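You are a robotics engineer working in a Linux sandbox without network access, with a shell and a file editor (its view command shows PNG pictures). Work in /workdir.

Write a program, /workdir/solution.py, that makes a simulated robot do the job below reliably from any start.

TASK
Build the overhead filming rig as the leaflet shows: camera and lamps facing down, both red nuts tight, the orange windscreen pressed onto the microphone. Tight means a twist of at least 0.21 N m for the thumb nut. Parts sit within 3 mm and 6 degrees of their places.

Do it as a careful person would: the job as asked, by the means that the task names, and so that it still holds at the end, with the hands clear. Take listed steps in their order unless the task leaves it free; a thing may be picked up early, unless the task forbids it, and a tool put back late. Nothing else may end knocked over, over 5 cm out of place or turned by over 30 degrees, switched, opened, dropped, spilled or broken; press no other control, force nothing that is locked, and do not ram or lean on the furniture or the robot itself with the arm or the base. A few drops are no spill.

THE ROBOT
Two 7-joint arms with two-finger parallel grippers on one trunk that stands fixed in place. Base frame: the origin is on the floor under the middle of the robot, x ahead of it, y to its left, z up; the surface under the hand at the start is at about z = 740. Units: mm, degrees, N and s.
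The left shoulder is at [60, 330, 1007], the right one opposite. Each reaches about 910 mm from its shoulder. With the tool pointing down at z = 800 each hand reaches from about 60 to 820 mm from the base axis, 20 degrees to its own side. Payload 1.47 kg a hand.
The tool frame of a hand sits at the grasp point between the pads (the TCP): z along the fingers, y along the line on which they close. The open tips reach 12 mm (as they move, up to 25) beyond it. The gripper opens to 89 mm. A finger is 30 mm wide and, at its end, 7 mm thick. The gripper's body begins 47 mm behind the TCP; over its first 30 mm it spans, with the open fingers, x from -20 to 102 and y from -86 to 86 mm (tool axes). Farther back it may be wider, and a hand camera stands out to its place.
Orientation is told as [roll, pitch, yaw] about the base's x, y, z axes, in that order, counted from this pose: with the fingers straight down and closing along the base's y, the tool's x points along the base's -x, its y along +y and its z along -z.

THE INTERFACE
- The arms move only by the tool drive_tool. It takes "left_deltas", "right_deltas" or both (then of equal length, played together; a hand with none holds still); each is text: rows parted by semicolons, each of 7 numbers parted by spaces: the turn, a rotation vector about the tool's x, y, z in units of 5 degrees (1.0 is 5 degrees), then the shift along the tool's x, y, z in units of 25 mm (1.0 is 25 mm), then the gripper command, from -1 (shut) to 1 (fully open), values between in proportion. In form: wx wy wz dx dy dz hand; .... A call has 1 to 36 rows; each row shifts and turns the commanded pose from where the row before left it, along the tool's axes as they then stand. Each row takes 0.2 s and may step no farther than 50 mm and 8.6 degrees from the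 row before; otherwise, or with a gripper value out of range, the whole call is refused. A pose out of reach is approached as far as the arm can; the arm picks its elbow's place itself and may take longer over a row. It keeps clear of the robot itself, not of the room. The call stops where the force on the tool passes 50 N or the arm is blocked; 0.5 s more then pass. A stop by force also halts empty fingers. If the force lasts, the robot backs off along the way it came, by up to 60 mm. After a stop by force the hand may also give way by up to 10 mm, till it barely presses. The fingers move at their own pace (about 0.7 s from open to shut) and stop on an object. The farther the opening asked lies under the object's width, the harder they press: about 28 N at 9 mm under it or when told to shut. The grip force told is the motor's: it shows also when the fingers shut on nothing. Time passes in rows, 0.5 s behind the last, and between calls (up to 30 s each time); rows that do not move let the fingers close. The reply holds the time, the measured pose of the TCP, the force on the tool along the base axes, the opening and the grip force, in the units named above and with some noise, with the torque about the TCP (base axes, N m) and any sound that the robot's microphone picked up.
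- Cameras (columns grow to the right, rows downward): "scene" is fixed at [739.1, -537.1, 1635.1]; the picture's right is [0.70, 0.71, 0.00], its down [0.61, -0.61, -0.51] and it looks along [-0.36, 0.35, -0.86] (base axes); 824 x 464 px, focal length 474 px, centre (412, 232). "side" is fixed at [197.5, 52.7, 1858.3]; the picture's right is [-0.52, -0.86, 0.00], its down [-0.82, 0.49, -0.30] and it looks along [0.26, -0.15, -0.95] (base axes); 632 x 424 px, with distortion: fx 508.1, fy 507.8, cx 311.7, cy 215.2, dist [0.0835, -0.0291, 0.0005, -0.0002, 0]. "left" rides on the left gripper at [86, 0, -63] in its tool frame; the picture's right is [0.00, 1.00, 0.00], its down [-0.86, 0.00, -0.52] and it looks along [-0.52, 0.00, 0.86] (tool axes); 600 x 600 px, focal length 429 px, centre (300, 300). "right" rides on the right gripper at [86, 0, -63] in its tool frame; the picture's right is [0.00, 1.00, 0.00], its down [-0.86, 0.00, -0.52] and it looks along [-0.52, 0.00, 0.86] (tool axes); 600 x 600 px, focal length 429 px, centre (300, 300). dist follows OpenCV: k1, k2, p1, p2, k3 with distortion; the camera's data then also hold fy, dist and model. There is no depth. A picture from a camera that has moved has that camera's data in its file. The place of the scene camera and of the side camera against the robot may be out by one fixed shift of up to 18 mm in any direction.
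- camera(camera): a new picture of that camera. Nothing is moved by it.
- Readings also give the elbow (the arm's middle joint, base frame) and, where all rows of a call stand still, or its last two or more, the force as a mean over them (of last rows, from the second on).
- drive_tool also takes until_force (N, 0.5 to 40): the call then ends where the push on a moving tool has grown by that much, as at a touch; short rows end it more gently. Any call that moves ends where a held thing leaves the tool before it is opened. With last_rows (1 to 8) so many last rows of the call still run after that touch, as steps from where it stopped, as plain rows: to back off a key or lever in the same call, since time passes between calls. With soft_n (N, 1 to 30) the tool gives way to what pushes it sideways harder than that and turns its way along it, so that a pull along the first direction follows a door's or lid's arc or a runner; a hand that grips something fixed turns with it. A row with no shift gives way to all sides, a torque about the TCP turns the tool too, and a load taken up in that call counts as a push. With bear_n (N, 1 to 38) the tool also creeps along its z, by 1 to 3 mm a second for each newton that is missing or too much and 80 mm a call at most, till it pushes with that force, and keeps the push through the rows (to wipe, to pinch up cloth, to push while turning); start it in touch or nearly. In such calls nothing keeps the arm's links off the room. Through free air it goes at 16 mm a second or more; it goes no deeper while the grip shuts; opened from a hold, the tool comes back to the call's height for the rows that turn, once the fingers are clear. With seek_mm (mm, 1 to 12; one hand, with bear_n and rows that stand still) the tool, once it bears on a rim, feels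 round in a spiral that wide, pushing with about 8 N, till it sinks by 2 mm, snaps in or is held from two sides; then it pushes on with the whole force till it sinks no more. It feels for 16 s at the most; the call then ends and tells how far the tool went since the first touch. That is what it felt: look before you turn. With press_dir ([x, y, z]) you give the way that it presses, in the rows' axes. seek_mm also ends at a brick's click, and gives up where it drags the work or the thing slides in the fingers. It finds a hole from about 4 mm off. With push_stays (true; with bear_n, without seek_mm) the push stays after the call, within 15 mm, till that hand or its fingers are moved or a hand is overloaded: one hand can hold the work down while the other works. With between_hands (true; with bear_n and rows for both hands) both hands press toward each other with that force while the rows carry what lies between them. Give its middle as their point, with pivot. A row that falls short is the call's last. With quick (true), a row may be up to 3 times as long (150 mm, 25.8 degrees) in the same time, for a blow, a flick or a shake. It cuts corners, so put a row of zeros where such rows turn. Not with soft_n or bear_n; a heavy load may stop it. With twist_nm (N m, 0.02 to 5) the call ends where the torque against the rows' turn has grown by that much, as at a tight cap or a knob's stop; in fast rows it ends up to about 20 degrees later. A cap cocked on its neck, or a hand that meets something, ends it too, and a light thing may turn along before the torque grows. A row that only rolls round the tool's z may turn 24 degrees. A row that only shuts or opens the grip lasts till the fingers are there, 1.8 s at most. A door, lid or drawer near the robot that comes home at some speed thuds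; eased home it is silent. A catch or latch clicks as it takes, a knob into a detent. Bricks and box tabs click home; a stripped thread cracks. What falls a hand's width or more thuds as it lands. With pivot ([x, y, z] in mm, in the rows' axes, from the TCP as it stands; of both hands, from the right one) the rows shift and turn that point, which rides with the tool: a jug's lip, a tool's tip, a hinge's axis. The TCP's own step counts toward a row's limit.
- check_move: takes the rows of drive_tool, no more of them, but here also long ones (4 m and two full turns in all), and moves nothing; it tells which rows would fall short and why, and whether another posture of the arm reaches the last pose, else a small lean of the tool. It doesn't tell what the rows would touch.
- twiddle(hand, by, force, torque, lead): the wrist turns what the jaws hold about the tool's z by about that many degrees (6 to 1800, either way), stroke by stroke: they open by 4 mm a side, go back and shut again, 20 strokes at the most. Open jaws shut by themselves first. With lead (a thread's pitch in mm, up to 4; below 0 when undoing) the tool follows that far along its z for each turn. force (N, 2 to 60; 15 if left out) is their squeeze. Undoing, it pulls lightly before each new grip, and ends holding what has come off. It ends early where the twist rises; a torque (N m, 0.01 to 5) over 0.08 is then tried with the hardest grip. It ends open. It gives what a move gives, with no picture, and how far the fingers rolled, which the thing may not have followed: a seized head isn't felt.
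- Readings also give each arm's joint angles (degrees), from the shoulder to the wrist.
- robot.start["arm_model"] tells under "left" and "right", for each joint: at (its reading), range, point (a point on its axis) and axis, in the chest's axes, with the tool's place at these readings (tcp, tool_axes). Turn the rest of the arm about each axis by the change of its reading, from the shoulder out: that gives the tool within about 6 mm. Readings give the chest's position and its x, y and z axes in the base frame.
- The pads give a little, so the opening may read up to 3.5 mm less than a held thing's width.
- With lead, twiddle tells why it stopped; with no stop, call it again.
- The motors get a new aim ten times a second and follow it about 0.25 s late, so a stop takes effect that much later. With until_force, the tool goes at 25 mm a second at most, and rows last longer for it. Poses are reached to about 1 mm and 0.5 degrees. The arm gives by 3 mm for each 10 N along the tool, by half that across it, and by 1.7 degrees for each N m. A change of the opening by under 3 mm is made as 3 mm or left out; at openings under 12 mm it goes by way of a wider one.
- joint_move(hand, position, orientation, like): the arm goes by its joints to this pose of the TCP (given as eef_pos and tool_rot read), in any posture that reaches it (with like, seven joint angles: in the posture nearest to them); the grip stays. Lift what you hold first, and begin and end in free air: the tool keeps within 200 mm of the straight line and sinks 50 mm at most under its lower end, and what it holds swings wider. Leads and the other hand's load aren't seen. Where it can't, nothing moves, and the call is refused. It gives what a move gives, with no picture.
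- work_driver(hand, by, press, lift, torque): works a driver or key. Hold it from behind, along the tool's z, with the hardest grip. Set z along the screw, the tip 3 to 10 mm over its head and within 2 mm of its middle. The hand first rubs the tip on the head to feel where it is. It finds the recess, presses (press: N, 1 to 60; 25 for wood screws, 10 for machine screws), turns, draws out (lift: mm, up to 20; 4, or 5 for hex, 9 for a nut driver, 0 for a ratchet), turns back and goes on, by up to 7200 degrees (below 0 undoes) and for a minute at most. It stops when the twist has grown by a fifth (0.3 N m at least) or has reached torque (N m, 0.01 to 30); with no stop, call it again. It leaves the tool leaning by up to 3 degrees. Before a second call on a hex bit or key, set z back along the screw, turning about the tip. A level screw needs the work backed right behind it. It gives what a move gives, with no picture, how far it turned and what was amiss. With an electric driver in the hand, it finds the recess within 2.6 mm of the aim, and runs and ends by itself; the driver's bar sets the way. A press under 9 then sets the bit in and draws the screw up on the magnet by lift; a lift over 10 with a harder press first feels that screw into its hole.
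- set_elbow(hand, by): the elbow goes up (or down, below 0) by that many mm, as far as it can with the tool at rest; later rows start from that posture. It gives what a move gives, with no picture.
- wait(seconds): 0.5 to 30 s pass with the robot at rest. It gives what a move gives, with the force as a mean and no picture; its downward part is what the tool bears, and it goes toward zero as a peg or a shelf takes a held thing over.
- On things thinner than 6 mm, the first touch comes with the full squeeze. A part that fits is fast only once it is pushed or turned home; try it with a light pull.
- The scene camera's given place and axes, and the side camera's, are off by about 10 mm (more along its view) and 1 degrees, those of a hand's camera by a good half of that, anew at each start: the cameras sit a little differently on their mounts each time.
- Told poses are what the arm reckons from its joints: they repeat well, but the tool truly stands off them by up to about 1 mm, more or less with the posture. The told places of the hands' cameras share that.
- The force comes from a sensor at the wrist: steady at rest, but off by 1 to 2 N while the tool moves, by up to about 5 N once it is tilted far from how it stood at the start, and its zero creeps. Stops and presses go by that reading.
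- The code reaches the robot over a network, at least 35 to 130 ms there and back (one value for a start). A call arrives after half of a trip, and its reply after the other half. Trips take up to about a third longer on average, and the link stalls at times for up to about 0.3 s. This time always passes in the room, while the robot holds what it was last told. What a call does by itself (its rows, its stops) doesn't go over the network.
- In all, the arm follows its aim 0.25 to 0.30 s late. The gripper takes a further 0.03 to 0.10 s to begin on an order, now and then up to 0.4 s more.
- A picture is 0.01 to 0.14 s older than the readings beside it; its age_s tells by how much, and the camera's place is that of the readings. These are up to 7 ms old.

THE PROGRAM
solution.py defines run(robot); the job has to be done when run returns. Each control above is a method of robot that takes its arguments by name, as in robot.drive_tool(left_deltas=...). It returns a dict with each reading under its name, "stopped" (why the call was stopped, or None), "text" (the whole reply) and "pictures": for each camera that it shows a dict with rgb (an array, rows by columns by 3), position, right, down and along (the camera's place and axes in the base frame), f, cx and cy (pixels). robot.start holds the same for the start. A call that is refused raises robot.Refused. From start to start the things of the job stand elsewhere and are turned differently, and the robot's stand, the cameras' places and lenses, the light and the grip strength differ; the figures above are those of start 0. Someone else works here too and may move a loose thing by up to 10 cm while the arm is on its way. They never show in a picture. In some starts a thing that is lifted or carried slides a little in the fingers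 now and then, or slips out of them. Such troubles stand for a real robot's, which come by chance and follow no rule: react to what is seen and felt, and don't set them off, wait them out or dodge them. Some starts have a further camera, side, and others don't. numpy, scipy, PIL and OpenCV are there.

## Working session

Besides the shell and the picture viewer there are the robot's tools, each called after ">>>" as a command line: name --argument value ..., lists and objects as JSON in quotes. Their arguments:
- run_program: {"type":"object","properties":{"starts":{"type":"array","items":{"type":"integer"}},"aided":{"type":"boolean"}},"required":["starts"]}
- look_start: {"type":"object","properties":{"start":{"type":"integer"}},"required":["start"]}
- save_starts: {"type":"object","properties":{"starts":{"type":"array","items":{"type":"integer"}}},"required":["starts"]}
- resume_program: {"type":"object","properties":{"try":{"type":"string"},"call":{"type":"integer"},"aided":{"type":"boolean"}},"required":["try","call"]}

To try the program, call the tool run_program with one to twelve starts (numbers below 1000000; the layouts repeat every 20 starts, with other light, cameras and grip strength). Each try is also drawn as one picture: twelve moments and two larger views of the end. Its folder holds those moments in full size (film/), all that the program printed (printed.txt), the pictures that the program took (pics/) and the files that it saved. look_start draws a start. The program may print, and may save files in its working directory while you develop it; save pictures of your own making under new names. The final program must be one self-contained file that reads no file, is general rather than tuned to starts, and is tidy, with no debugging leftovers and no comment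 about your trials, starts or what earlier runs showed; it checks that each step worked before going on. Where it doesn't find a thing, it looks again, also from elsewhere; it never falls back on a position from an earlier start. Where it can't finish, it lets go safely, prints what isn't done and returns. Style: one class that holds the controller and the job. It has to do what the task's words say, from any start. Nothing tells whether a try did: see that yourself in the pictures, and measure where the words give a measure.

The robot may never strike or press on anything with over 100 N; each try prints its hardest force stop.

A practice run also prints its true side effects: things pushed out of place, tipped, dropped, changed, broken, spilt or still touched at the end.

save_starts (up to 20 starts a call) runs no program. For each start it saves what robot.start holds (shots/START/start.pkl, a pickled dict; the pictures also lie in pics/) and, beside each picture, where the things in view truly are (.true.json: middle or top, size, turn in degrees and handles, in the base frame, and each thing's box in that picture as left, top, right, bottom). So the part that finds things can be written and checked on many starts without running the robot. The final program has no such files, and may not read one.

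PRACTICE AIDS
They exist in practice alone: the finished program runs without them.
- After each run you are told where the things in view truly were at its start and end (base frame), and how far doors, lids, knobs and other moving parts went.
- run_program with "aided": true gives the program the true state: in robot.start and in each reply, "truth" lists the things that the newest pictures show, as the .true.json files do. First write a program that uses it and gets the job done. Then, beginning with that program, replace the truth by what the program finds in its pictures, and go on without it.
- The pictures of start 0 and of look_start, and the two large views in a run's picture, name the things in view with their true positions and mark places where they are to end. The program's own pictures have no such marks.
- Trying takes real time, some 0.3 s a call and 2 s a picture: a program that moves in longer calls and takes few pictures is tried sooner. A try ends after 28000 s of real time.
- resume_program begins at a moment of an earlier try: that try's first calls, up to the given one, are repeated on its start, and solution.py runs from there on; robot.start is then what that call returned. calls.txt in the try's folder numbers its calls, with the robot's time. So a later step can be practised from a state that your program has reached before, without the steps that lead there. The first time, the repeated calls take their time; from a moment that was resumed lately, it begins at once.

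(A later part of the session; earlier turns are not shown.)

View /workdir/runs/035_start205/film.png

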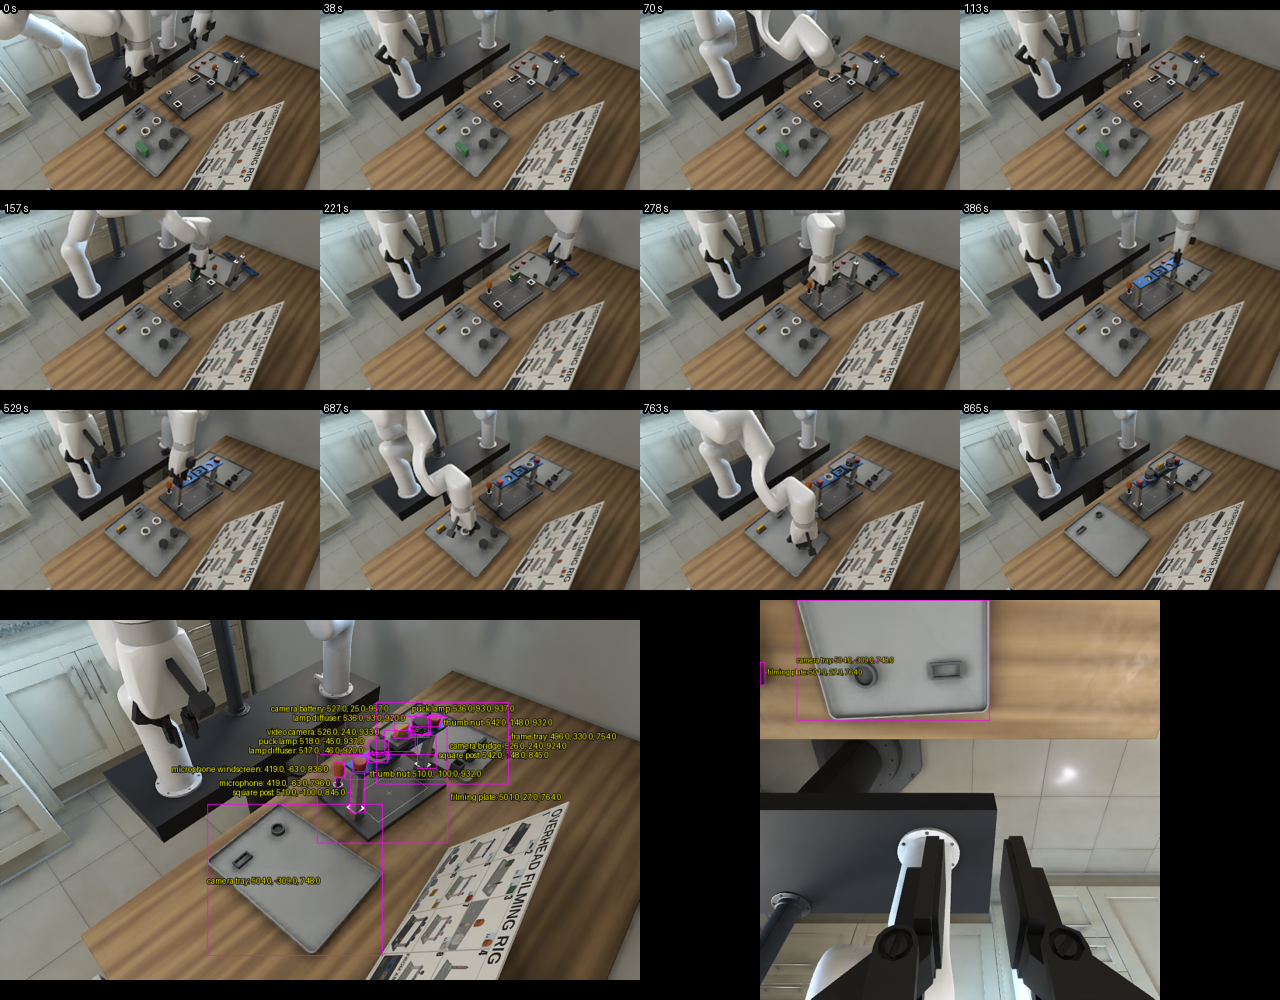

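```bash
cd /workdir; ls runs/035_start205/pics/*.png | tail -12; python3 - <<'E'
import cv2,glob,numpy as np
fs=sorted(glob.glob('/workdir/runs/035_start205/pics/*.png'))[-8:]
ims=[cv2.resize(cv2.imread(f),(400,400)) for f in fs]
cv2.imwrite('/workdir/v/a.png',np.vstack([np.hstack(ims[:4]),np.hstack(ims[4:])]))
E
```

```text
runs/035_start205/pics/540_right.png
runs/035_start205/pics/550_right.png
runs/035_start205/pics/554_right.png
runs/035_start205/pics/562_right.png
runs/035_start205/pics/567_right.png
runs/035_start205/pics/576_right.png
runs/035_start205/pics/582_right.png
runs/035_start205/pics/590_right.png
runs/035_start205/pics/596_right.png
runs/035_start205/pics/605_right.png
runs/035_start205/pics/611_right.png
runs/035_start205/pics/619_right.png
```

View /workdir/v/a.png

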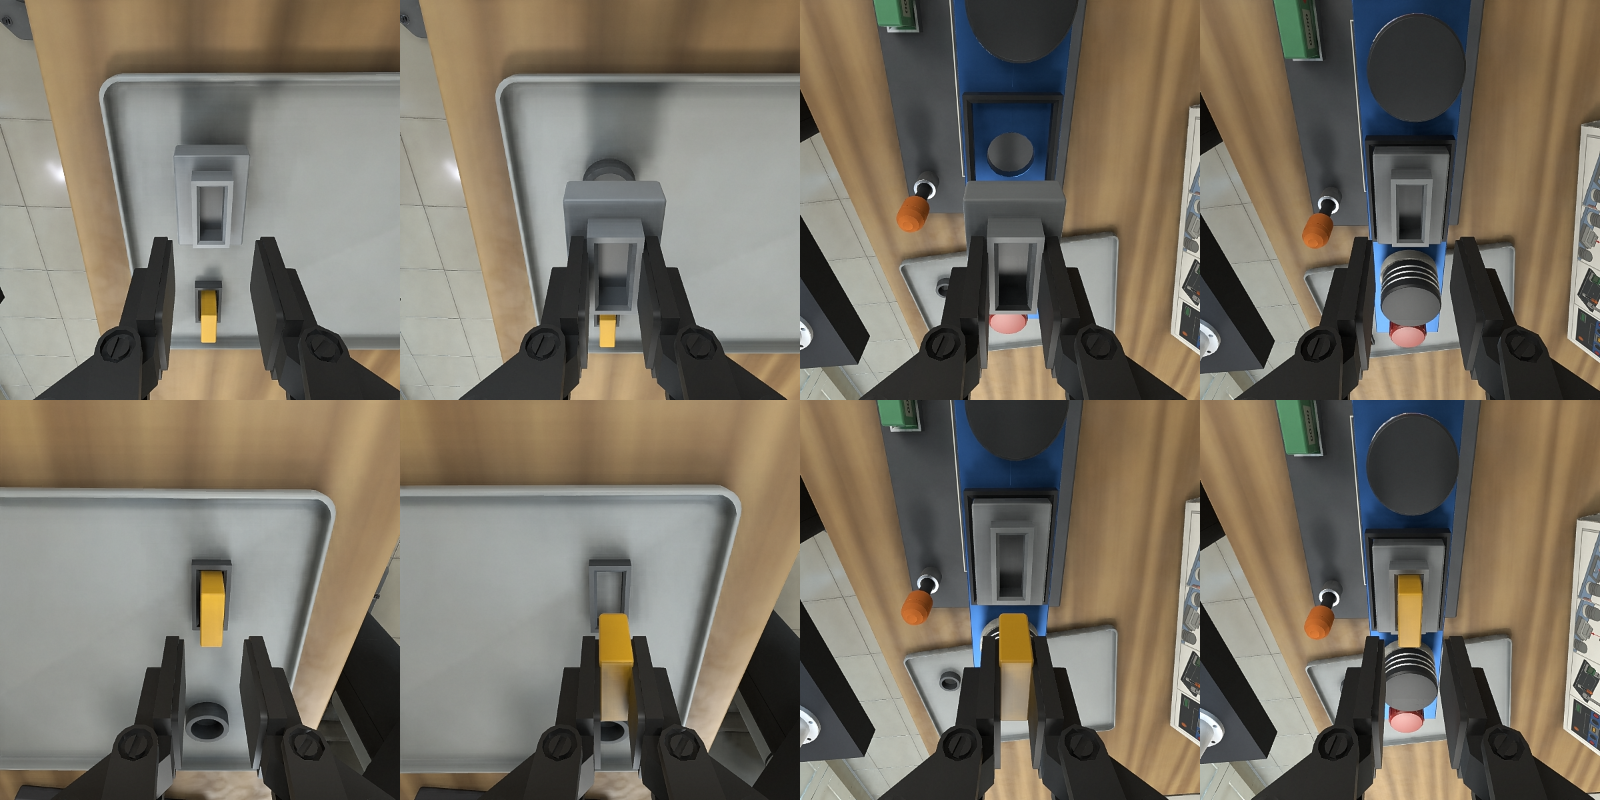

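>>> run_program --starts '[210,211,212,213,214,215,216,217,218,219]'

```text
start 210: the program ran to its end; ended at 1186 s after 760 calls; force stops 0; side effects: none; picture: runs/036_start210/film.png
truly, at the start (base frame, mm): filming plate middle [624.0, 115.0, 764.0], turned -179.0 degrees; camera bridge middle [586.0, 502.0, 764.0], turned -9.0 degrees; square post middle [599.0, 378.0, 833.0], turned -92.0 degrees; lamp diffuser middle [487.0, -187.0, 756.0], turned -87.0 degrees; puck lamp middle [592.0, -182.0, 764.0], turned -87.0 degrees; square post middle [597.0, 313.0, 833.0], turned -92.0 degrees; lamp diffuser middle [491.0, -262.0, 756.0], turned -87.0 degrees; puck lamp middle [596.0, -257.0, 764.0], turned -87.0 degrees; video camera middle [388.0, -211.0, 765.0], turned -87.0 degrees; camera battery middle [393.0, -326.0, 759.0], turned -87.0 degrees; sound recorder middle [547.0, -334.0, 770.0], turned 3.0 degrees; microphone middle [507.0, 317.0, 784.0], turned -92.0 degrees; thumb nut middle [375.0, 392.0, 752.0], turned -92.0 degrees; thumb nut middle [372.0, 324.0, 752.0], turned -92.0 degrees; microphone windscreen middle [459.0, 384.0, 761.0], turned -92.0 degrees; frame tray middle [490.0, 402.0, 754.0], turned -92.0 degrees
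truly, at the end (base frame, mm): filming plate middle [624.0, 115.0, 764.0], turned -179.0 degrees; camera bridge middle [624.0, 90.0, 924.0], turned -179.0 degrees; square post middle [499.0, 87.0, 845.0], turned -89.0 degrees; lamp diffuser middle [695.0, 91.0, 920.0], turned -5.0 degrees; puck lamp middle [695.0, 92.0, 937.0], turned -12.0 degrees; square post middle [749.0, 92.0, 845.0], turned -89.0 degrees; lamp diffuser middle [554.0, 89.0, 920.0], turned -116.0 degrees; puck lamp middle [554.0, 89.0, 937.0], turned 153.0 degrees; video camera middle [625.0, 90.0, 933.0], turned 1.0 degrees; camera battery middle [625.0, 90.0, 957.0], turned 2.0 degrees; sound recorder middle [718.0, 187.0, 782.0], turned 1.0 degrees; microphone middle [522.0, 183.0, 796.0], turned -58.0 degrees; thumb nut middle [499.0, 87.0, 932.0], turned -33.0 degrees; thumb nut middle [749.0, 92.0, 932.0], turned 168.0 degrees; microphone windscreen middle [522.0, 183.0, 836.0], turned -45.0 degrees; frame tray middle [490.0, 402.0, 754.0], turned -92.0 degrees
Trying again, as the recorder slipped in the fingers.
The rig is built.

start 211: the program ran to its end; ended at 843 s after 568 calls; force stops 0; side effects: none; picture: runs/036_start211/film.png
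truly, at the start (base frame, mm): filming plate middle [526.0, 63.0, 764.0], turned -89.0 degrees; camera bridge middle [678.0, 382.0, 757.0], turned -94.0 degrees; square post middle [606.0, 396.0, 833.0], turned -94.0 degrees; lamp diffuser middle [501.0, -195.0, 756.0], turned -89.0 degrees; puck lamp middle [606.0, -194.0, 764.0], turned -89.0 degrees; square post middle [602.0, 331.0, 833.0], turned -94.0 degrees; lamp diffuser middle [502.0, -270.0, 756.0], turned -89.0 degrees; puck lamp middle [607.0, -269.0, 764.0], turned -89.0 degrees; video camera middle [402.0, -217.0, 765.0], turned -89.0 degrees; camera battery middle [403.0, -332.0, 759.0], turned -89.0 degrees; sound recorder middle [556.0, -344.0, 770.0], turned 1.0 degrees; microphone middle [512.0, 337.0, 784.0], turned -94.0 degrees; thumb nut middle [382.0, 415.0, 752.0], turned -94.0 degrees; thumb nut middle [378.0, 347.0, 752.0], turned -94.0 degrees; microphone windscreen middle [467.0, 405.0, 761.0], turned -94.0 degrees; camera tray middle [507.0, -270.0, 748.0], turned -89.0 degrees
truly, at the end (base frame, mm): filming plate middle [526.0, 63.0, 764.0], turned -89.0 degrees; camera bridge middle [551.0, 63.0, 924.0], turned -89.0 degrees; square post middle [549.0, 188.0, 845.0], turned 89.0 degrees; lamp diffuser middle [553.0, -6.0, 920.0], turned -134.0 degrees; puck lamp middle [553.0, -6.0, 937.0], turned -119.0 degrees; square post middle [554.0, -62.0, 845.0], turned 180.0 degrees; lamp diffuser middle [549.0, 134.0, 920.0], turned 48.0 degrees; puck lamp middle [550.0, 134.0, 937.0], turned -14.0 degrees; video camera middle [551.0, 64.0, 933.0], turned -89.0 degrees; camera battery middle [552.0, 64.0, 957.0], turned 91.0 degrees; sound recorder middle [454.0, 156.0, 782.0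], turned 92.0 degrees; microphone middle [458.0, -38.0, 796.0], turned 167.0 degrees; thumb nut middle [549.0, 188.0, 932.0], turned 159.0 degrees; thumb nut middle [554.0, -62.0, 932.0], turned 116.0 degrees; microphone windscreen middle [458.0, -38.0, 836.0], turned 100.0 degrees; frame tray middle [498.0, 423.0, 754.0], turned -94.0 degrees
The rig is built.

start 212: the program ran to its end; ended at 1076 s after 637 calls; force stops 0; side effects: none; picture: runs/036_start212/film.png
truly, at the start (base frame, mm): filming plate middle [585.0, -38.0, 764.0], turned -94.0 degrees; camera bridge middle [523.0, 399.0, 763.0], turned -24.0 degrees; square post middle [655.0, 263.0, 833.0], turned -92.0 degrees; lamp diffuser middle [553.0, -274.0, 756.0], turned -92.0 degrees; puck lamp middle [658.0, -278.0, 764.0], turned -92.0 degrees; square post middle [653.0, 198.0, 833.0], turned -92.0 degrees; lamp diffuser middle [550.0, -349.0, 756.0], turned -92.0 degrees; puck lamp middle [655.0, -353.0, 764.0], turned -92.0 degrees; video camera middle [452.0, -290.0, 765.0], turned -92.0 degrees; camera battery middle [448.0, -405.0, 759.0], turned -92.0 degrees; sound recorder middle [601.0, -426.0, 770.0], turned -2.0 degrees; microphone middle [563.0, 201.0, 784.0], turned -92.0 degrees; thumb nut middle [431.0, 275.0, 752.0], turned -92.0 degrees; thumb nut middle [428.0, 207.0, 752.0], turned -92.0 degrees; microphone windscreen middle [515.0, 267.0, 761.0], turned -92.0 degrees; camera tray middle [555.0, -349.0, 748.0], turned -92.0 degrees
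truly, at the end (base frame, mm): filming plate middle [585.0, -38.0, 764.0], turned -94.0 degrees; camera bridge middle [611.0, -41.0, 924.0], turned -95.0 degrees; square post middle [601.0, -165.0, 845.0], turned -6.0 degrees; lamp diffuser middle [617.0, 28.0, 920.0], turned 53.0 degrees; puck lamp middle [617.0, 29.0, 937.0], turned -114.0 degrees; square post middle [620.0, 84.0, 845.0], turned -5.0 degrees; lamp diffuser middle [606.0, -111.0, 920.0], turned 158.0 degrees; puck lamp middle [606.0, -110.0, 937.0], turned -113.0 degrees; video camera middle [611.0, -41.0, 933.0], turned -95.0 degrees; camera battery middle [612.0, -41.0, 957.0], turned 86.0 degrees; sound recorder middle [523.0, 62.0, 782.0], turned 86.0 degrees; microphone middle [508.0, -133.0, 796.0], turned 177.0 degrees; thumb nut middle [601.0, -165.0, 932.0], turned -160.0 degrees; thumb nut middle [620.0, 84.0, 932.0], turned -71.0 degrees; microphone windscreen middle [508.0, -133.0, 836.0], turned -110.0 degrees; camera tray middle [555.0, -349.0, 748.0], turned -92.0 degrees
Trying again, as the nut is no longer where it was.
The rig is built.

start 213: the program ran to its end; ended at 949 s after 581 calls; force stops 0; side effects: none; picture: runs/036_start213/film.png
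truly, at the start (base frame, mm): filming plate middle [460.0, 47.0, 764.0], turned -176.0 degrees; camera bridge middle [449.0, 439.0, 764.0], turned -15.0 degrees; square post middle [563.0, 330.0, 833.0], turned -89.0 degrees; lamp diffuser middle [452.0, -154.0, 756.0], turned -90.0 degrees; puck lamp middle [557.0, -153.0, 764.0], turned -90.0 degrees; square post middle [564.0, 265.0, 833.0], turned -89.0 degrees; lamp diffuser middle [453.0, -229.0, 756.0], turned -90.0 degrees; puck lamp middle [558.0, -228.0, 764.0], turned -90.0 degrees; video camera middle [352.0, -175.0, 765.0], turned -90.0 degrees; camera battery middle [353.0, -290.0, 759.0], turned -90.0 degrees; sound recorder middle [506.0, -304.0, 770.0], turned 0.0 degrees; microphone middle [474.0, 264.0, 784.0], turned -89.0 degrees; thumb nut middle [338.0, 332.0, 752.0], turned -89.0 degrees; thumb nut middle [339.0, 264.0, 752.0], turned -89.0 degrees; microphone windscreen middle [423.0, 328.0, 761.0], turned -89.0 degrees; camera tray middle [458.0, -229.0, 748.0], turned -90.0 degrees
truly, at the end (base frame, mm): filming plate middle [460.0, 47.0, 764.0], turned -176.0 degrees; camera bridge middle [462.0, 21.0, 924.0], turned -176.0 degrees; square post middle [337.0, 13.0, 845.0], turned -177.0 degrees; lamp diffuser middle [532.0, 26.0, 920.0], turned 141.0 degrees; puck lamp middle [533.0, 27.0, 937.0], turned -55.0 degrees; square post middle [586.0, 30.0, 845.0], turned -88.0 degrees; lamp diffuser middle [393.0, 17.0, 920.0], turned -144.0 degrees; puck lamp middle [393.0, 17.0, 937.0], turned 63.0 degrees; video camera middle [462.0, 21.0, 933.0], turned -176.0 degrees; camera battery middle [463.0, 22.0, 957.0], turned 4.0 degrees; sound recorder middle [550.0, 123.0, 782.0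], turned 4.0 degrees; microphone middle [355.0, 110.0, 796.0], turned 169.0 degrees; thumb nut middle [337.0, 13.0, 932.0], turned -42.0 degrees; thumb nut middle [586.0, 30.0, 932.0], turned -101.0 degrees; microphone windscreen middle [355.0, 110.0, 836.0], turned 109.0 degrees; frame tray middle [453.0, 348.0, 754.0], turned -89.0 degrees
The rig is built.

start 214: the program ran to its end; ended at 1055 s after 655 calls; force stops 0; side effects: none; picture: runs/036_start214/film.png
truly, at the start (base frame, mm): filming plate middle [443.0, 30.0, 764.0], turned -83.0 degrees; camera bridge middle [548.0, 417.0, 763.0], turned 179.0 degrees; square post middle [563.0, 313.0, 833.0], turned -99.0 degrees; lamp diffuser middle [441.0, -225.0, 756.0], turned -86.0 degrees; puck lamp middle [546.0, -218.0, 764.0], turned -86.0 degrees; square post middle [554.0, 249.0, 833.0], turned -99.0 degrees; lamp diffuser middle [445.0, -299.0, 756.0], turned -86.0 degrees; puck lamp middle [550.0, -293.0, 764.0], turned -86.0 degrees; video camera middle [342.0, -251.0, 765.0], turned -86.0 degrees; camera battery middle [349.0, -366.0, 759.0], turned -86.0 degrees; sound recorder middle [503.0, -371.0, 770.0], turned 4.0 degrees; microphone middle [465.0, 262.0, 784.0], turned -99.0 degrees; thumb nut middle [342.0, 352.0, 752.0], turned -99.0 degrees; thumb nut middle [331.0, 285.0, 752.0], turned -99.0 degrees; microphone windscreen middle [425.0, 334.0, 761.0], turned -99.0 degrees; camera tray middle [450.0, -299.0, 748.0], turned -86.0 degrees
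truly, at the end (base frame, mm): filming plate middle [443.0, 30.0, 764.0], turned -84.0 degrees; camera bridge middle [469.0, 33.0, 925.0], turned 97.0 degrees; square post middle [455.0, 157.0, 845.0], turned 96.0 degrees; lamp diffuser middle [477.0, -37.0, 921.0], turned -86.0 degrees; puck lamp middle [477.0, -37.0, 937.0], turned -2.0 degrees; square post middle [483.0, -91.0, 845.0], turned -84.0 degrees; lamp diffuser middle [461.0, 103.0, 921.0], turned 109.0 degrees; puck lamp middle [461.0, 104.0, 937.0], turned -67.0 degrees; video camera middle [470.0, 33.0, 933.0], turned -83.0 degrees; camera battery middle [470.0, 33.0, 957.0], turned 97.0 degrees; sound recorder middle [363.0, 116.0, 782.0], turned 96.0 degrees; microphone middle [384.0, -77.0, 796.0], turned -173.0 degrees; thumb nut middle [456.0, 157.0, 932.0], turned -108.0 degrees; thumb nut middle [484.0, -91.0, 932.0], turned 63.0 degrees; microphone windscreen middle [384.0, -77.0, 836.0], turned -154.0 degrees; frame tray middle [458.0, 349.0, 754.0], turned -99.0 degrees
Trying again, as the bridge slipped in the fingers.
The rig is built.

start 215: the program ran to its end; ended at 947 s after 607 calls; force stops 0; side effects: none; picture: runs/036_start215/film.png
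truly, at the start (base frame, mm): filming plate middle [550.0, 72.0, 764.0], turned 6.0 degrees; camera bridge middle [542.0, 455.0, 764.0], turned 10.0 degrees; square post middle [652.0, 335.0, 833.0], turned -97.0 degrees; lamp diffuser middle [541.0, -126.0, 756.0], turned -86.0 degrees; puck lamp middle [646.0, -119.0, 764.0], turned -86.0 degrees; square post middle [643.0, 271.0, 833.0], turned -97.0 degrees; lamp diffuser middle [546.0, -201.0, 756.0], turned -86.0 degrees; puck lamp middle [651.0, -194.0, 764.0], turned -86.0 degrees; video camera middle [443.0, -153.0, 765.0], turned -86.0 degrees; camera battery middle [451.0, -268.0, 759.0], turned -86.0 degrees; sound recorder middle [604.0, -272.0, 770.0], turned 4.0 degrees; microphone middle [554.0, 283.0, 784.0], turned -97.0 degrees; thumb nut middle [429.0, 370.0, 752.0], turned -97.0 degrees; thumb nut middle [420.0, 302.0, 752.0], turned -97.0 degrees; microphone windscreen middle [513.0, 354.0, 761.0], turned -97.0 degrees; frame tray middle [545.0, 370.0, 754.0], turned -97.0 degrees
truly, at the end (base frame, mm): filming plate middle [550.0, 72.0, 764.0], turned 6.0 degrees; camera bridge middle [548.0, 97.0, 924.0], turned -173.0 degrees; square post middle [423.0, 83.0, 845.0], turned 95.0 degrees; lamp diffuser middle [617.0, 105.0, 920.0], turned -124.0 degrees; puck lamp middle [618.0, 106.0, 937.0], turned -22.0 degrees; square post middle [671.0, 111.0, 845.0], turned -175.0 degrees; lamp diffuser middle [479.0, 89.0, 920.0], turned -109.0 degrees; puck lamp middle [479.0, 89.0, 937.0], turned 70.0 degrees; video camera middle [548.0, 97.0, 933.0], turned -173.0 degrees; camera battery middle [548.0, 98.0, 957.0], turned -173.0 degrees; sound recorder middle [464.0, -8.0, 782.0], turned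 7.0 degrees; microphone middle [657.0, 14.0, 796.0], turned -113.0 degrees; thumb nut middle [423.0, 83.0, 932.0], turned -77.0 degrees; thumb nut middle [671.0, 111.0, 932.0], turned -32.0 degrees; microphone windscreen middle [657.0, 14.0, 837.0], turned -120.0 degrees; frame tray middle [545.0, 370.0, 754.0], turned -97.0 degrees
The rig is built.

start 216: the program ran to its end; ended at 1106 s after 680 calls; force stops 0; side effects: none; picture: runs/036_start216/film.png
truly, at the start (base frame, mm): filming plate middle [512.0, 66.0, 764.0], turned -86.0 degrees; camera bridge middle [508.0, 504.0, 763.0], turned 179.0 degrees; square post middle [560.0, 378.0, 833.0], turned -82.0 degrees; lamp diffuser middle [453.0, -168.0, 756.0], turned -90.0 degrees; puck lamp middle [558.0, -168.0, 764.0], turned -90.0 degrees; square post middle [569.0, 314.0, 833.0], turned -82.0 degrees; lamp diffuser middle [453.0, -243.0, 756.0], turned -90.0 degrees; puck lamp middle [558.0, -243.0, 764.0], turned -90.0 degrees; video camera middle [353.0, -188.0, 765.0], turned -90.0 degrees; camera battery middle [353.0, -303.0, 759.0], turned -90.0 degrees; sound recorder middle [506.0, -318.0, 770.0], turned 0.0 degrees; microphone middle [480.0, 301.0, 784.0], turned -82.0 degrees; thumb nut middle [336.0, 351.0, 752.0], turned -82.0 degrees; thumb nut middle [346.0, 284.0, 752.0], turned -82.0 degrees; microphone windscreen middle [421.0, 358.0, 761.0], turned -82.0 degrees; camera tray middle [458.0, -243.0, 748.0], turned -90.0 degrees
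truly, at the end (base frame, mm): filming plate middle [512.0, 66.0, 764.0], turned -86.0 degrees; camera bridge middle [538.0, 68.0, 925.0], turned 94.0 degrees; square post middle [529.0, 193.0, 845.0], turned -87.0 degrees; lamp diffuser middle [544.0, -1.0, 921.0], turned -131.0 degrees; puck lamp middle [544.0, -1.0, 937.0], turned -11.0 degrees; square post middle [546.0, -56.0, 845.0], turned -87.0 degrees; lamp diffuser middle [534.0, 138.0, 921.0], turned -116.0 degrees; puck lamp middle [534.0, 138.0, 937.0], turned -26.0 degrees; video camera middle [539.0, 69.0, 933.0], turned -86.0 degrees; camera battery middle [539.0, 69.0, 957.0], turned -86.0 degrees; sound recorder middle [435.0, 156.0, 782.0], turned 94.0 degrees; microphone middle [449.0, -38.0, 796.0], turned -58.0 degrees; thumb nut middle [530.0, 193.0, 932.0], turned -142.0 degrees; thumb nut middle [547.0, -56.0, 932.0], turned -78.0 degrees; microphone windscreen middle [449.0, -38.0, 836.0], turned -125.0 degrees; frame tray middle [448.0, 382.0, 754.0], turned -82.0 degrees
The rig is built.

start 217: the program ran to its end; ended at 1426 s after 864 calls; force stops 0; side effects: none; picture: runs/036_start217/film.png
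truly, at the start (base frame, mm): filming plate middle [591.0, -108.0, 764.0], turned 166.0 degrees; camera bridge middle [566.0, 339.0, 764.0], turned 1.0 degrees; square post middle [709.0, 242.0, 833.0], turned -89.0 degrees; lamp diffuser middle [600.0, -325.0, 756.0], turned -89.0 degrees; puck lamp middle [705.0, -324.0, 764.0], turned -89.0 degrees; square post middle [710.0, 177.0, 833.0], turned -89.0 degrees; lamp diffuser middle [601.0, -400.0, 756.0], turned -89.0 degrees; puck lamp middle [706.0, -399.0, 764.0], turned -89.0 degrees; video camera middle [500.0, -346.0, 765.0], turned -89.0 degrees; camera battery middle [502.0, -461.0, 759.0], turned -89.0 degrees; sound recorder middle [655.0, -474.0, 770.0], turned 1.0 degrees; microphone middle [621.0, 176.0, 784.0], turned -89.0 degrees; thumb nut middle [484.0, 243.0, 752.0], turned -89.0 degrees; thumb nut middle [485.0, 175.0, 752.0], turned -89.0 degrees; microphone windscreen middle [569.0, 240.0, 761.0], turned -89.0 degrees; camera tray middle [606.0, -400.0, 748.0], turned -89.0 degrees
truly, at the end (base frame, mm): filming plate middle [591.0, -108.0, 764.0], turned 166.0 degrees; camera bridge middle [585.0, -133.0, 924.0], turned 166.0 degrees; square post middle [464.0, -102.0, 845.0], turned -105.0 degrees; lamp diffuser middle [653.0, -150.0, 920.0], turned -74.0 degrees; puck lamp middle [654.0, -150.0, 937.0], turned -136.0 degrees; square post middle [706.0, -162.0, 845.0], turned -15.0 degrees; lamp diffuser middle [517.0, -115.0, 920.0], turned -91.0 degrees; puck lamp middle [517.0, -115.0, 937.0], turned -42.0 degrees; video camera middle [585.0, -133.0, 933.0], turned 166.0 degrees; camera battery middle [586.0, -133.0, 957.0], turned -14.0 degrees; sound recorder middle [700.0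, -62.0, 782.0], turned -14.0 degrees; thumb nut middle [464.0, -102.0, 932.0], turned -162.0 degrees; thumb nut middle [706.0, -162.0, 932.0], turned 115.0 degrees; microphone windscreen middle [511.0, -16.0, 836.0], turned 137.0 degrees; camera tray middle [606.0, -400.0, 748.0], turned -89.0 degrees
Trying again, as the nut is no longer where it was.
Trying again, as the nut slipped in the fingers.
Trying again, as the lamp slipped in the fingers.
Trying again, as the camera slipped in the fingers.
The rig is built.

start 218: the program ran to its end; ended at 1049 s after 681 calls; force stops 0; side effects: none; picture: runs/036_start218/film.png
truly, at the start (base frame, mm): filming plate middle [652.0, 74.0, 764.0], turned 7.0 degrees; camera bridge middle [575.0, 453.0, 763.0], turned 178.0 degrees; square post middle [727.0, 320.0, 833.0], turned -90.0 degrees; lamp diffuser middle [594.0, -254.0, 756.0], turned -88.0 degrees; puck lamp middle [698.0, -250.0, 764.0], turned -88.0 degrees; square post middle [727.0, 255.0, 833.0], turned -90.0 degrees; lamp diffuser middle [596.0, -329.0, 756.0], turned -88.0 degrees; puck lamp middle [701.0, -325.0, 764.0], turned -88.0 degrees; video camera middle [494.0, -277.0, 765.0], turned -88.0 degrees; camera battery middle [498.0, -392.0, 759.0], turned -88.0 degrees; sound recorder middle [651.0, -402.0, 770.0], turned 2.0 degrees; microphone middle [637.0, 256.0, 784.0], turned -90.0 degrees; thumb nut middle [502.0, 327.0, 752.0], turned -90.0 degrees; thumb nut middle [502.0, 259.0, 752.0], turned -90.0 degrees; microphone windscreen middle [587.0, 321.0, 761.0], turned -90.0 degrees; camera tray middle [601.0, -328.0, 748.0], turned -88.0 degrees
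truly, at the end (base frame, mm): filming plate middle [652.0, 74.0, 764.0], turned 7.0 degrees; camera bridge middle [650.0, 99.0, 924.0], turned 7.0 degrees; square post middle [525.0, 83.0, 845.0], turned -175.0 degrees; lamp diffuser middle [720.0, 109.0, 920.0], turned -5.0 degrees; puck lamp middle [720.0, 109.0, 937.0], turned -7.0 degrees; square post middle [773.0, 114.0, 845.0], turned -84.0 degrees; lamp diffuser middle [581.0, 90.0, 920.0], turned -140.0 degrees; puck lamp middle [581.0, 91.0, 937.0], turned -6.0 degrees; video camera middle [650.0, 99.0, 933.0], turned -173.0 degrees; camera battery middle [651.0, 99.0, 957.0], turned 7.0 degrees; sound recorder middle [567.0, -7.0, 782.0], turned 7.0 degrees; microphone middle [760.0, 17.0, 796.0], turned -158.0 degrees; thumb nut middle [525.0, 84.0, 932.0], turned 109.0 degrees; thumb nut middle [773.0, 114.0, 932.0], turned -42.0 degrees; microphone windscreen middle [760.0, 17.0, 836.0], turned -173.0 degrees; camera tray middle [601.0, -328.0, 748.0], turned -88.0 degrees
The rig is built.

start 219: the program ran to its end; ended at 956 s after 589 calls; force stops 0; side effects: none; picture: runs/036_start219/film.png
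truly, at the start (base frame, mm): filming plate middle [626.0, -27.0, 764.0], turned -94.0 degrees; camera bridge middle [683.0, 398.0, 763.0], turned 13.0 degrees; square post middle [702.0, 260.0, 833.0], turned -90.0 degrees; lamp diffuser middle [600.0, -256.0, 756.0], turned -89.0 degrees; puck lamp middle [705.0, -255.0, 764.0], turned -89.0 degrees; square post middle [702.0, 195.0, 833.0], turned -90.0 degrees; lamp diffuser middle [600.0, -331.0, 756.0], turned -89.0 degrees; puck lamp middle [705.0, -330.0, 764.0], turned -89.0 degrees; video camera middle [500.0, -277.0, 765.0], turned -89.0 degrees; camera battery middle [501.0, -392.0, 759.0], turned -89.0 degrees; sound recorder middle [654.0, -406.0, 770.0], turned 1.0 degrees; microphone middle [612.0, 195.0, 784.0], turned -90.0 degrees; thumb nut middle [477.0, 264.0, 752.0], turned -90.0 degrees; thumb nut middle [477.0, 196.0, 752.0], turned -90.0 degrees; microphone windscreen middle [562.0, 259.0, 761.0], turned -90.0 degrees; camera tray middle [605.0, -331.0, 748.0], turned -89.0 degrees
truly, at the end (base frame, mm): filming plate middle [626.0, -27.0, 764.0], turned -94.0 degrees; camera bridge middle [652.0, -29.0, 924.0], turned 86.0 degrees; square post middle [642.0, -153.0, 845.0], turned -5.0 degrees; lamp diffuser middle [656.0, 41.0, 920.0], turned -4.0 degrees; puck lamp middle [656.0, 42.0, 937.0], turned -124.0 degrees; square post middle [660.0, 96.0, 845.0], turned -5.0 degrees; lamp diffuser middle [647.0, -99.0, 920.0], turned 43.0 degrees; puck lamp middle [648.0, -99.0, 937.0], turned -96.0 degrees; video camera middle [652.0, -29.0, 933.0], turned -94.0 degrees; camera battery middle [652.0, -28.0, 957.0], turned 86.0 degrees; sound recorder middle [563.0, 73.0, 782.0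], turned 85.0 degrees; microphone middle [548.0, -121.0, 796.0], turned -94.0 degrees; thumb nut middle [643.0, -153.0, 932.0], turned 176.0 degrees; thumb nut middle [660.0, 96.0, 932.0], turned -142.0 degrees; microphone windscreen middle [548.0, -121.0, 837.0], turned 71.0 degrees; camera tray middle [605.0, -331.0, 748.0], turned -89.0 degrees
The rig is built.
```

```bash
cd /workdir; ls v pics | head -60
```

```text
pics:

v:
a.png
b.png
far.png
leaf.png
leaf_all.png
near.png
o.png
out.png
poses.pkl
scenes0.png
scenes1.png
```

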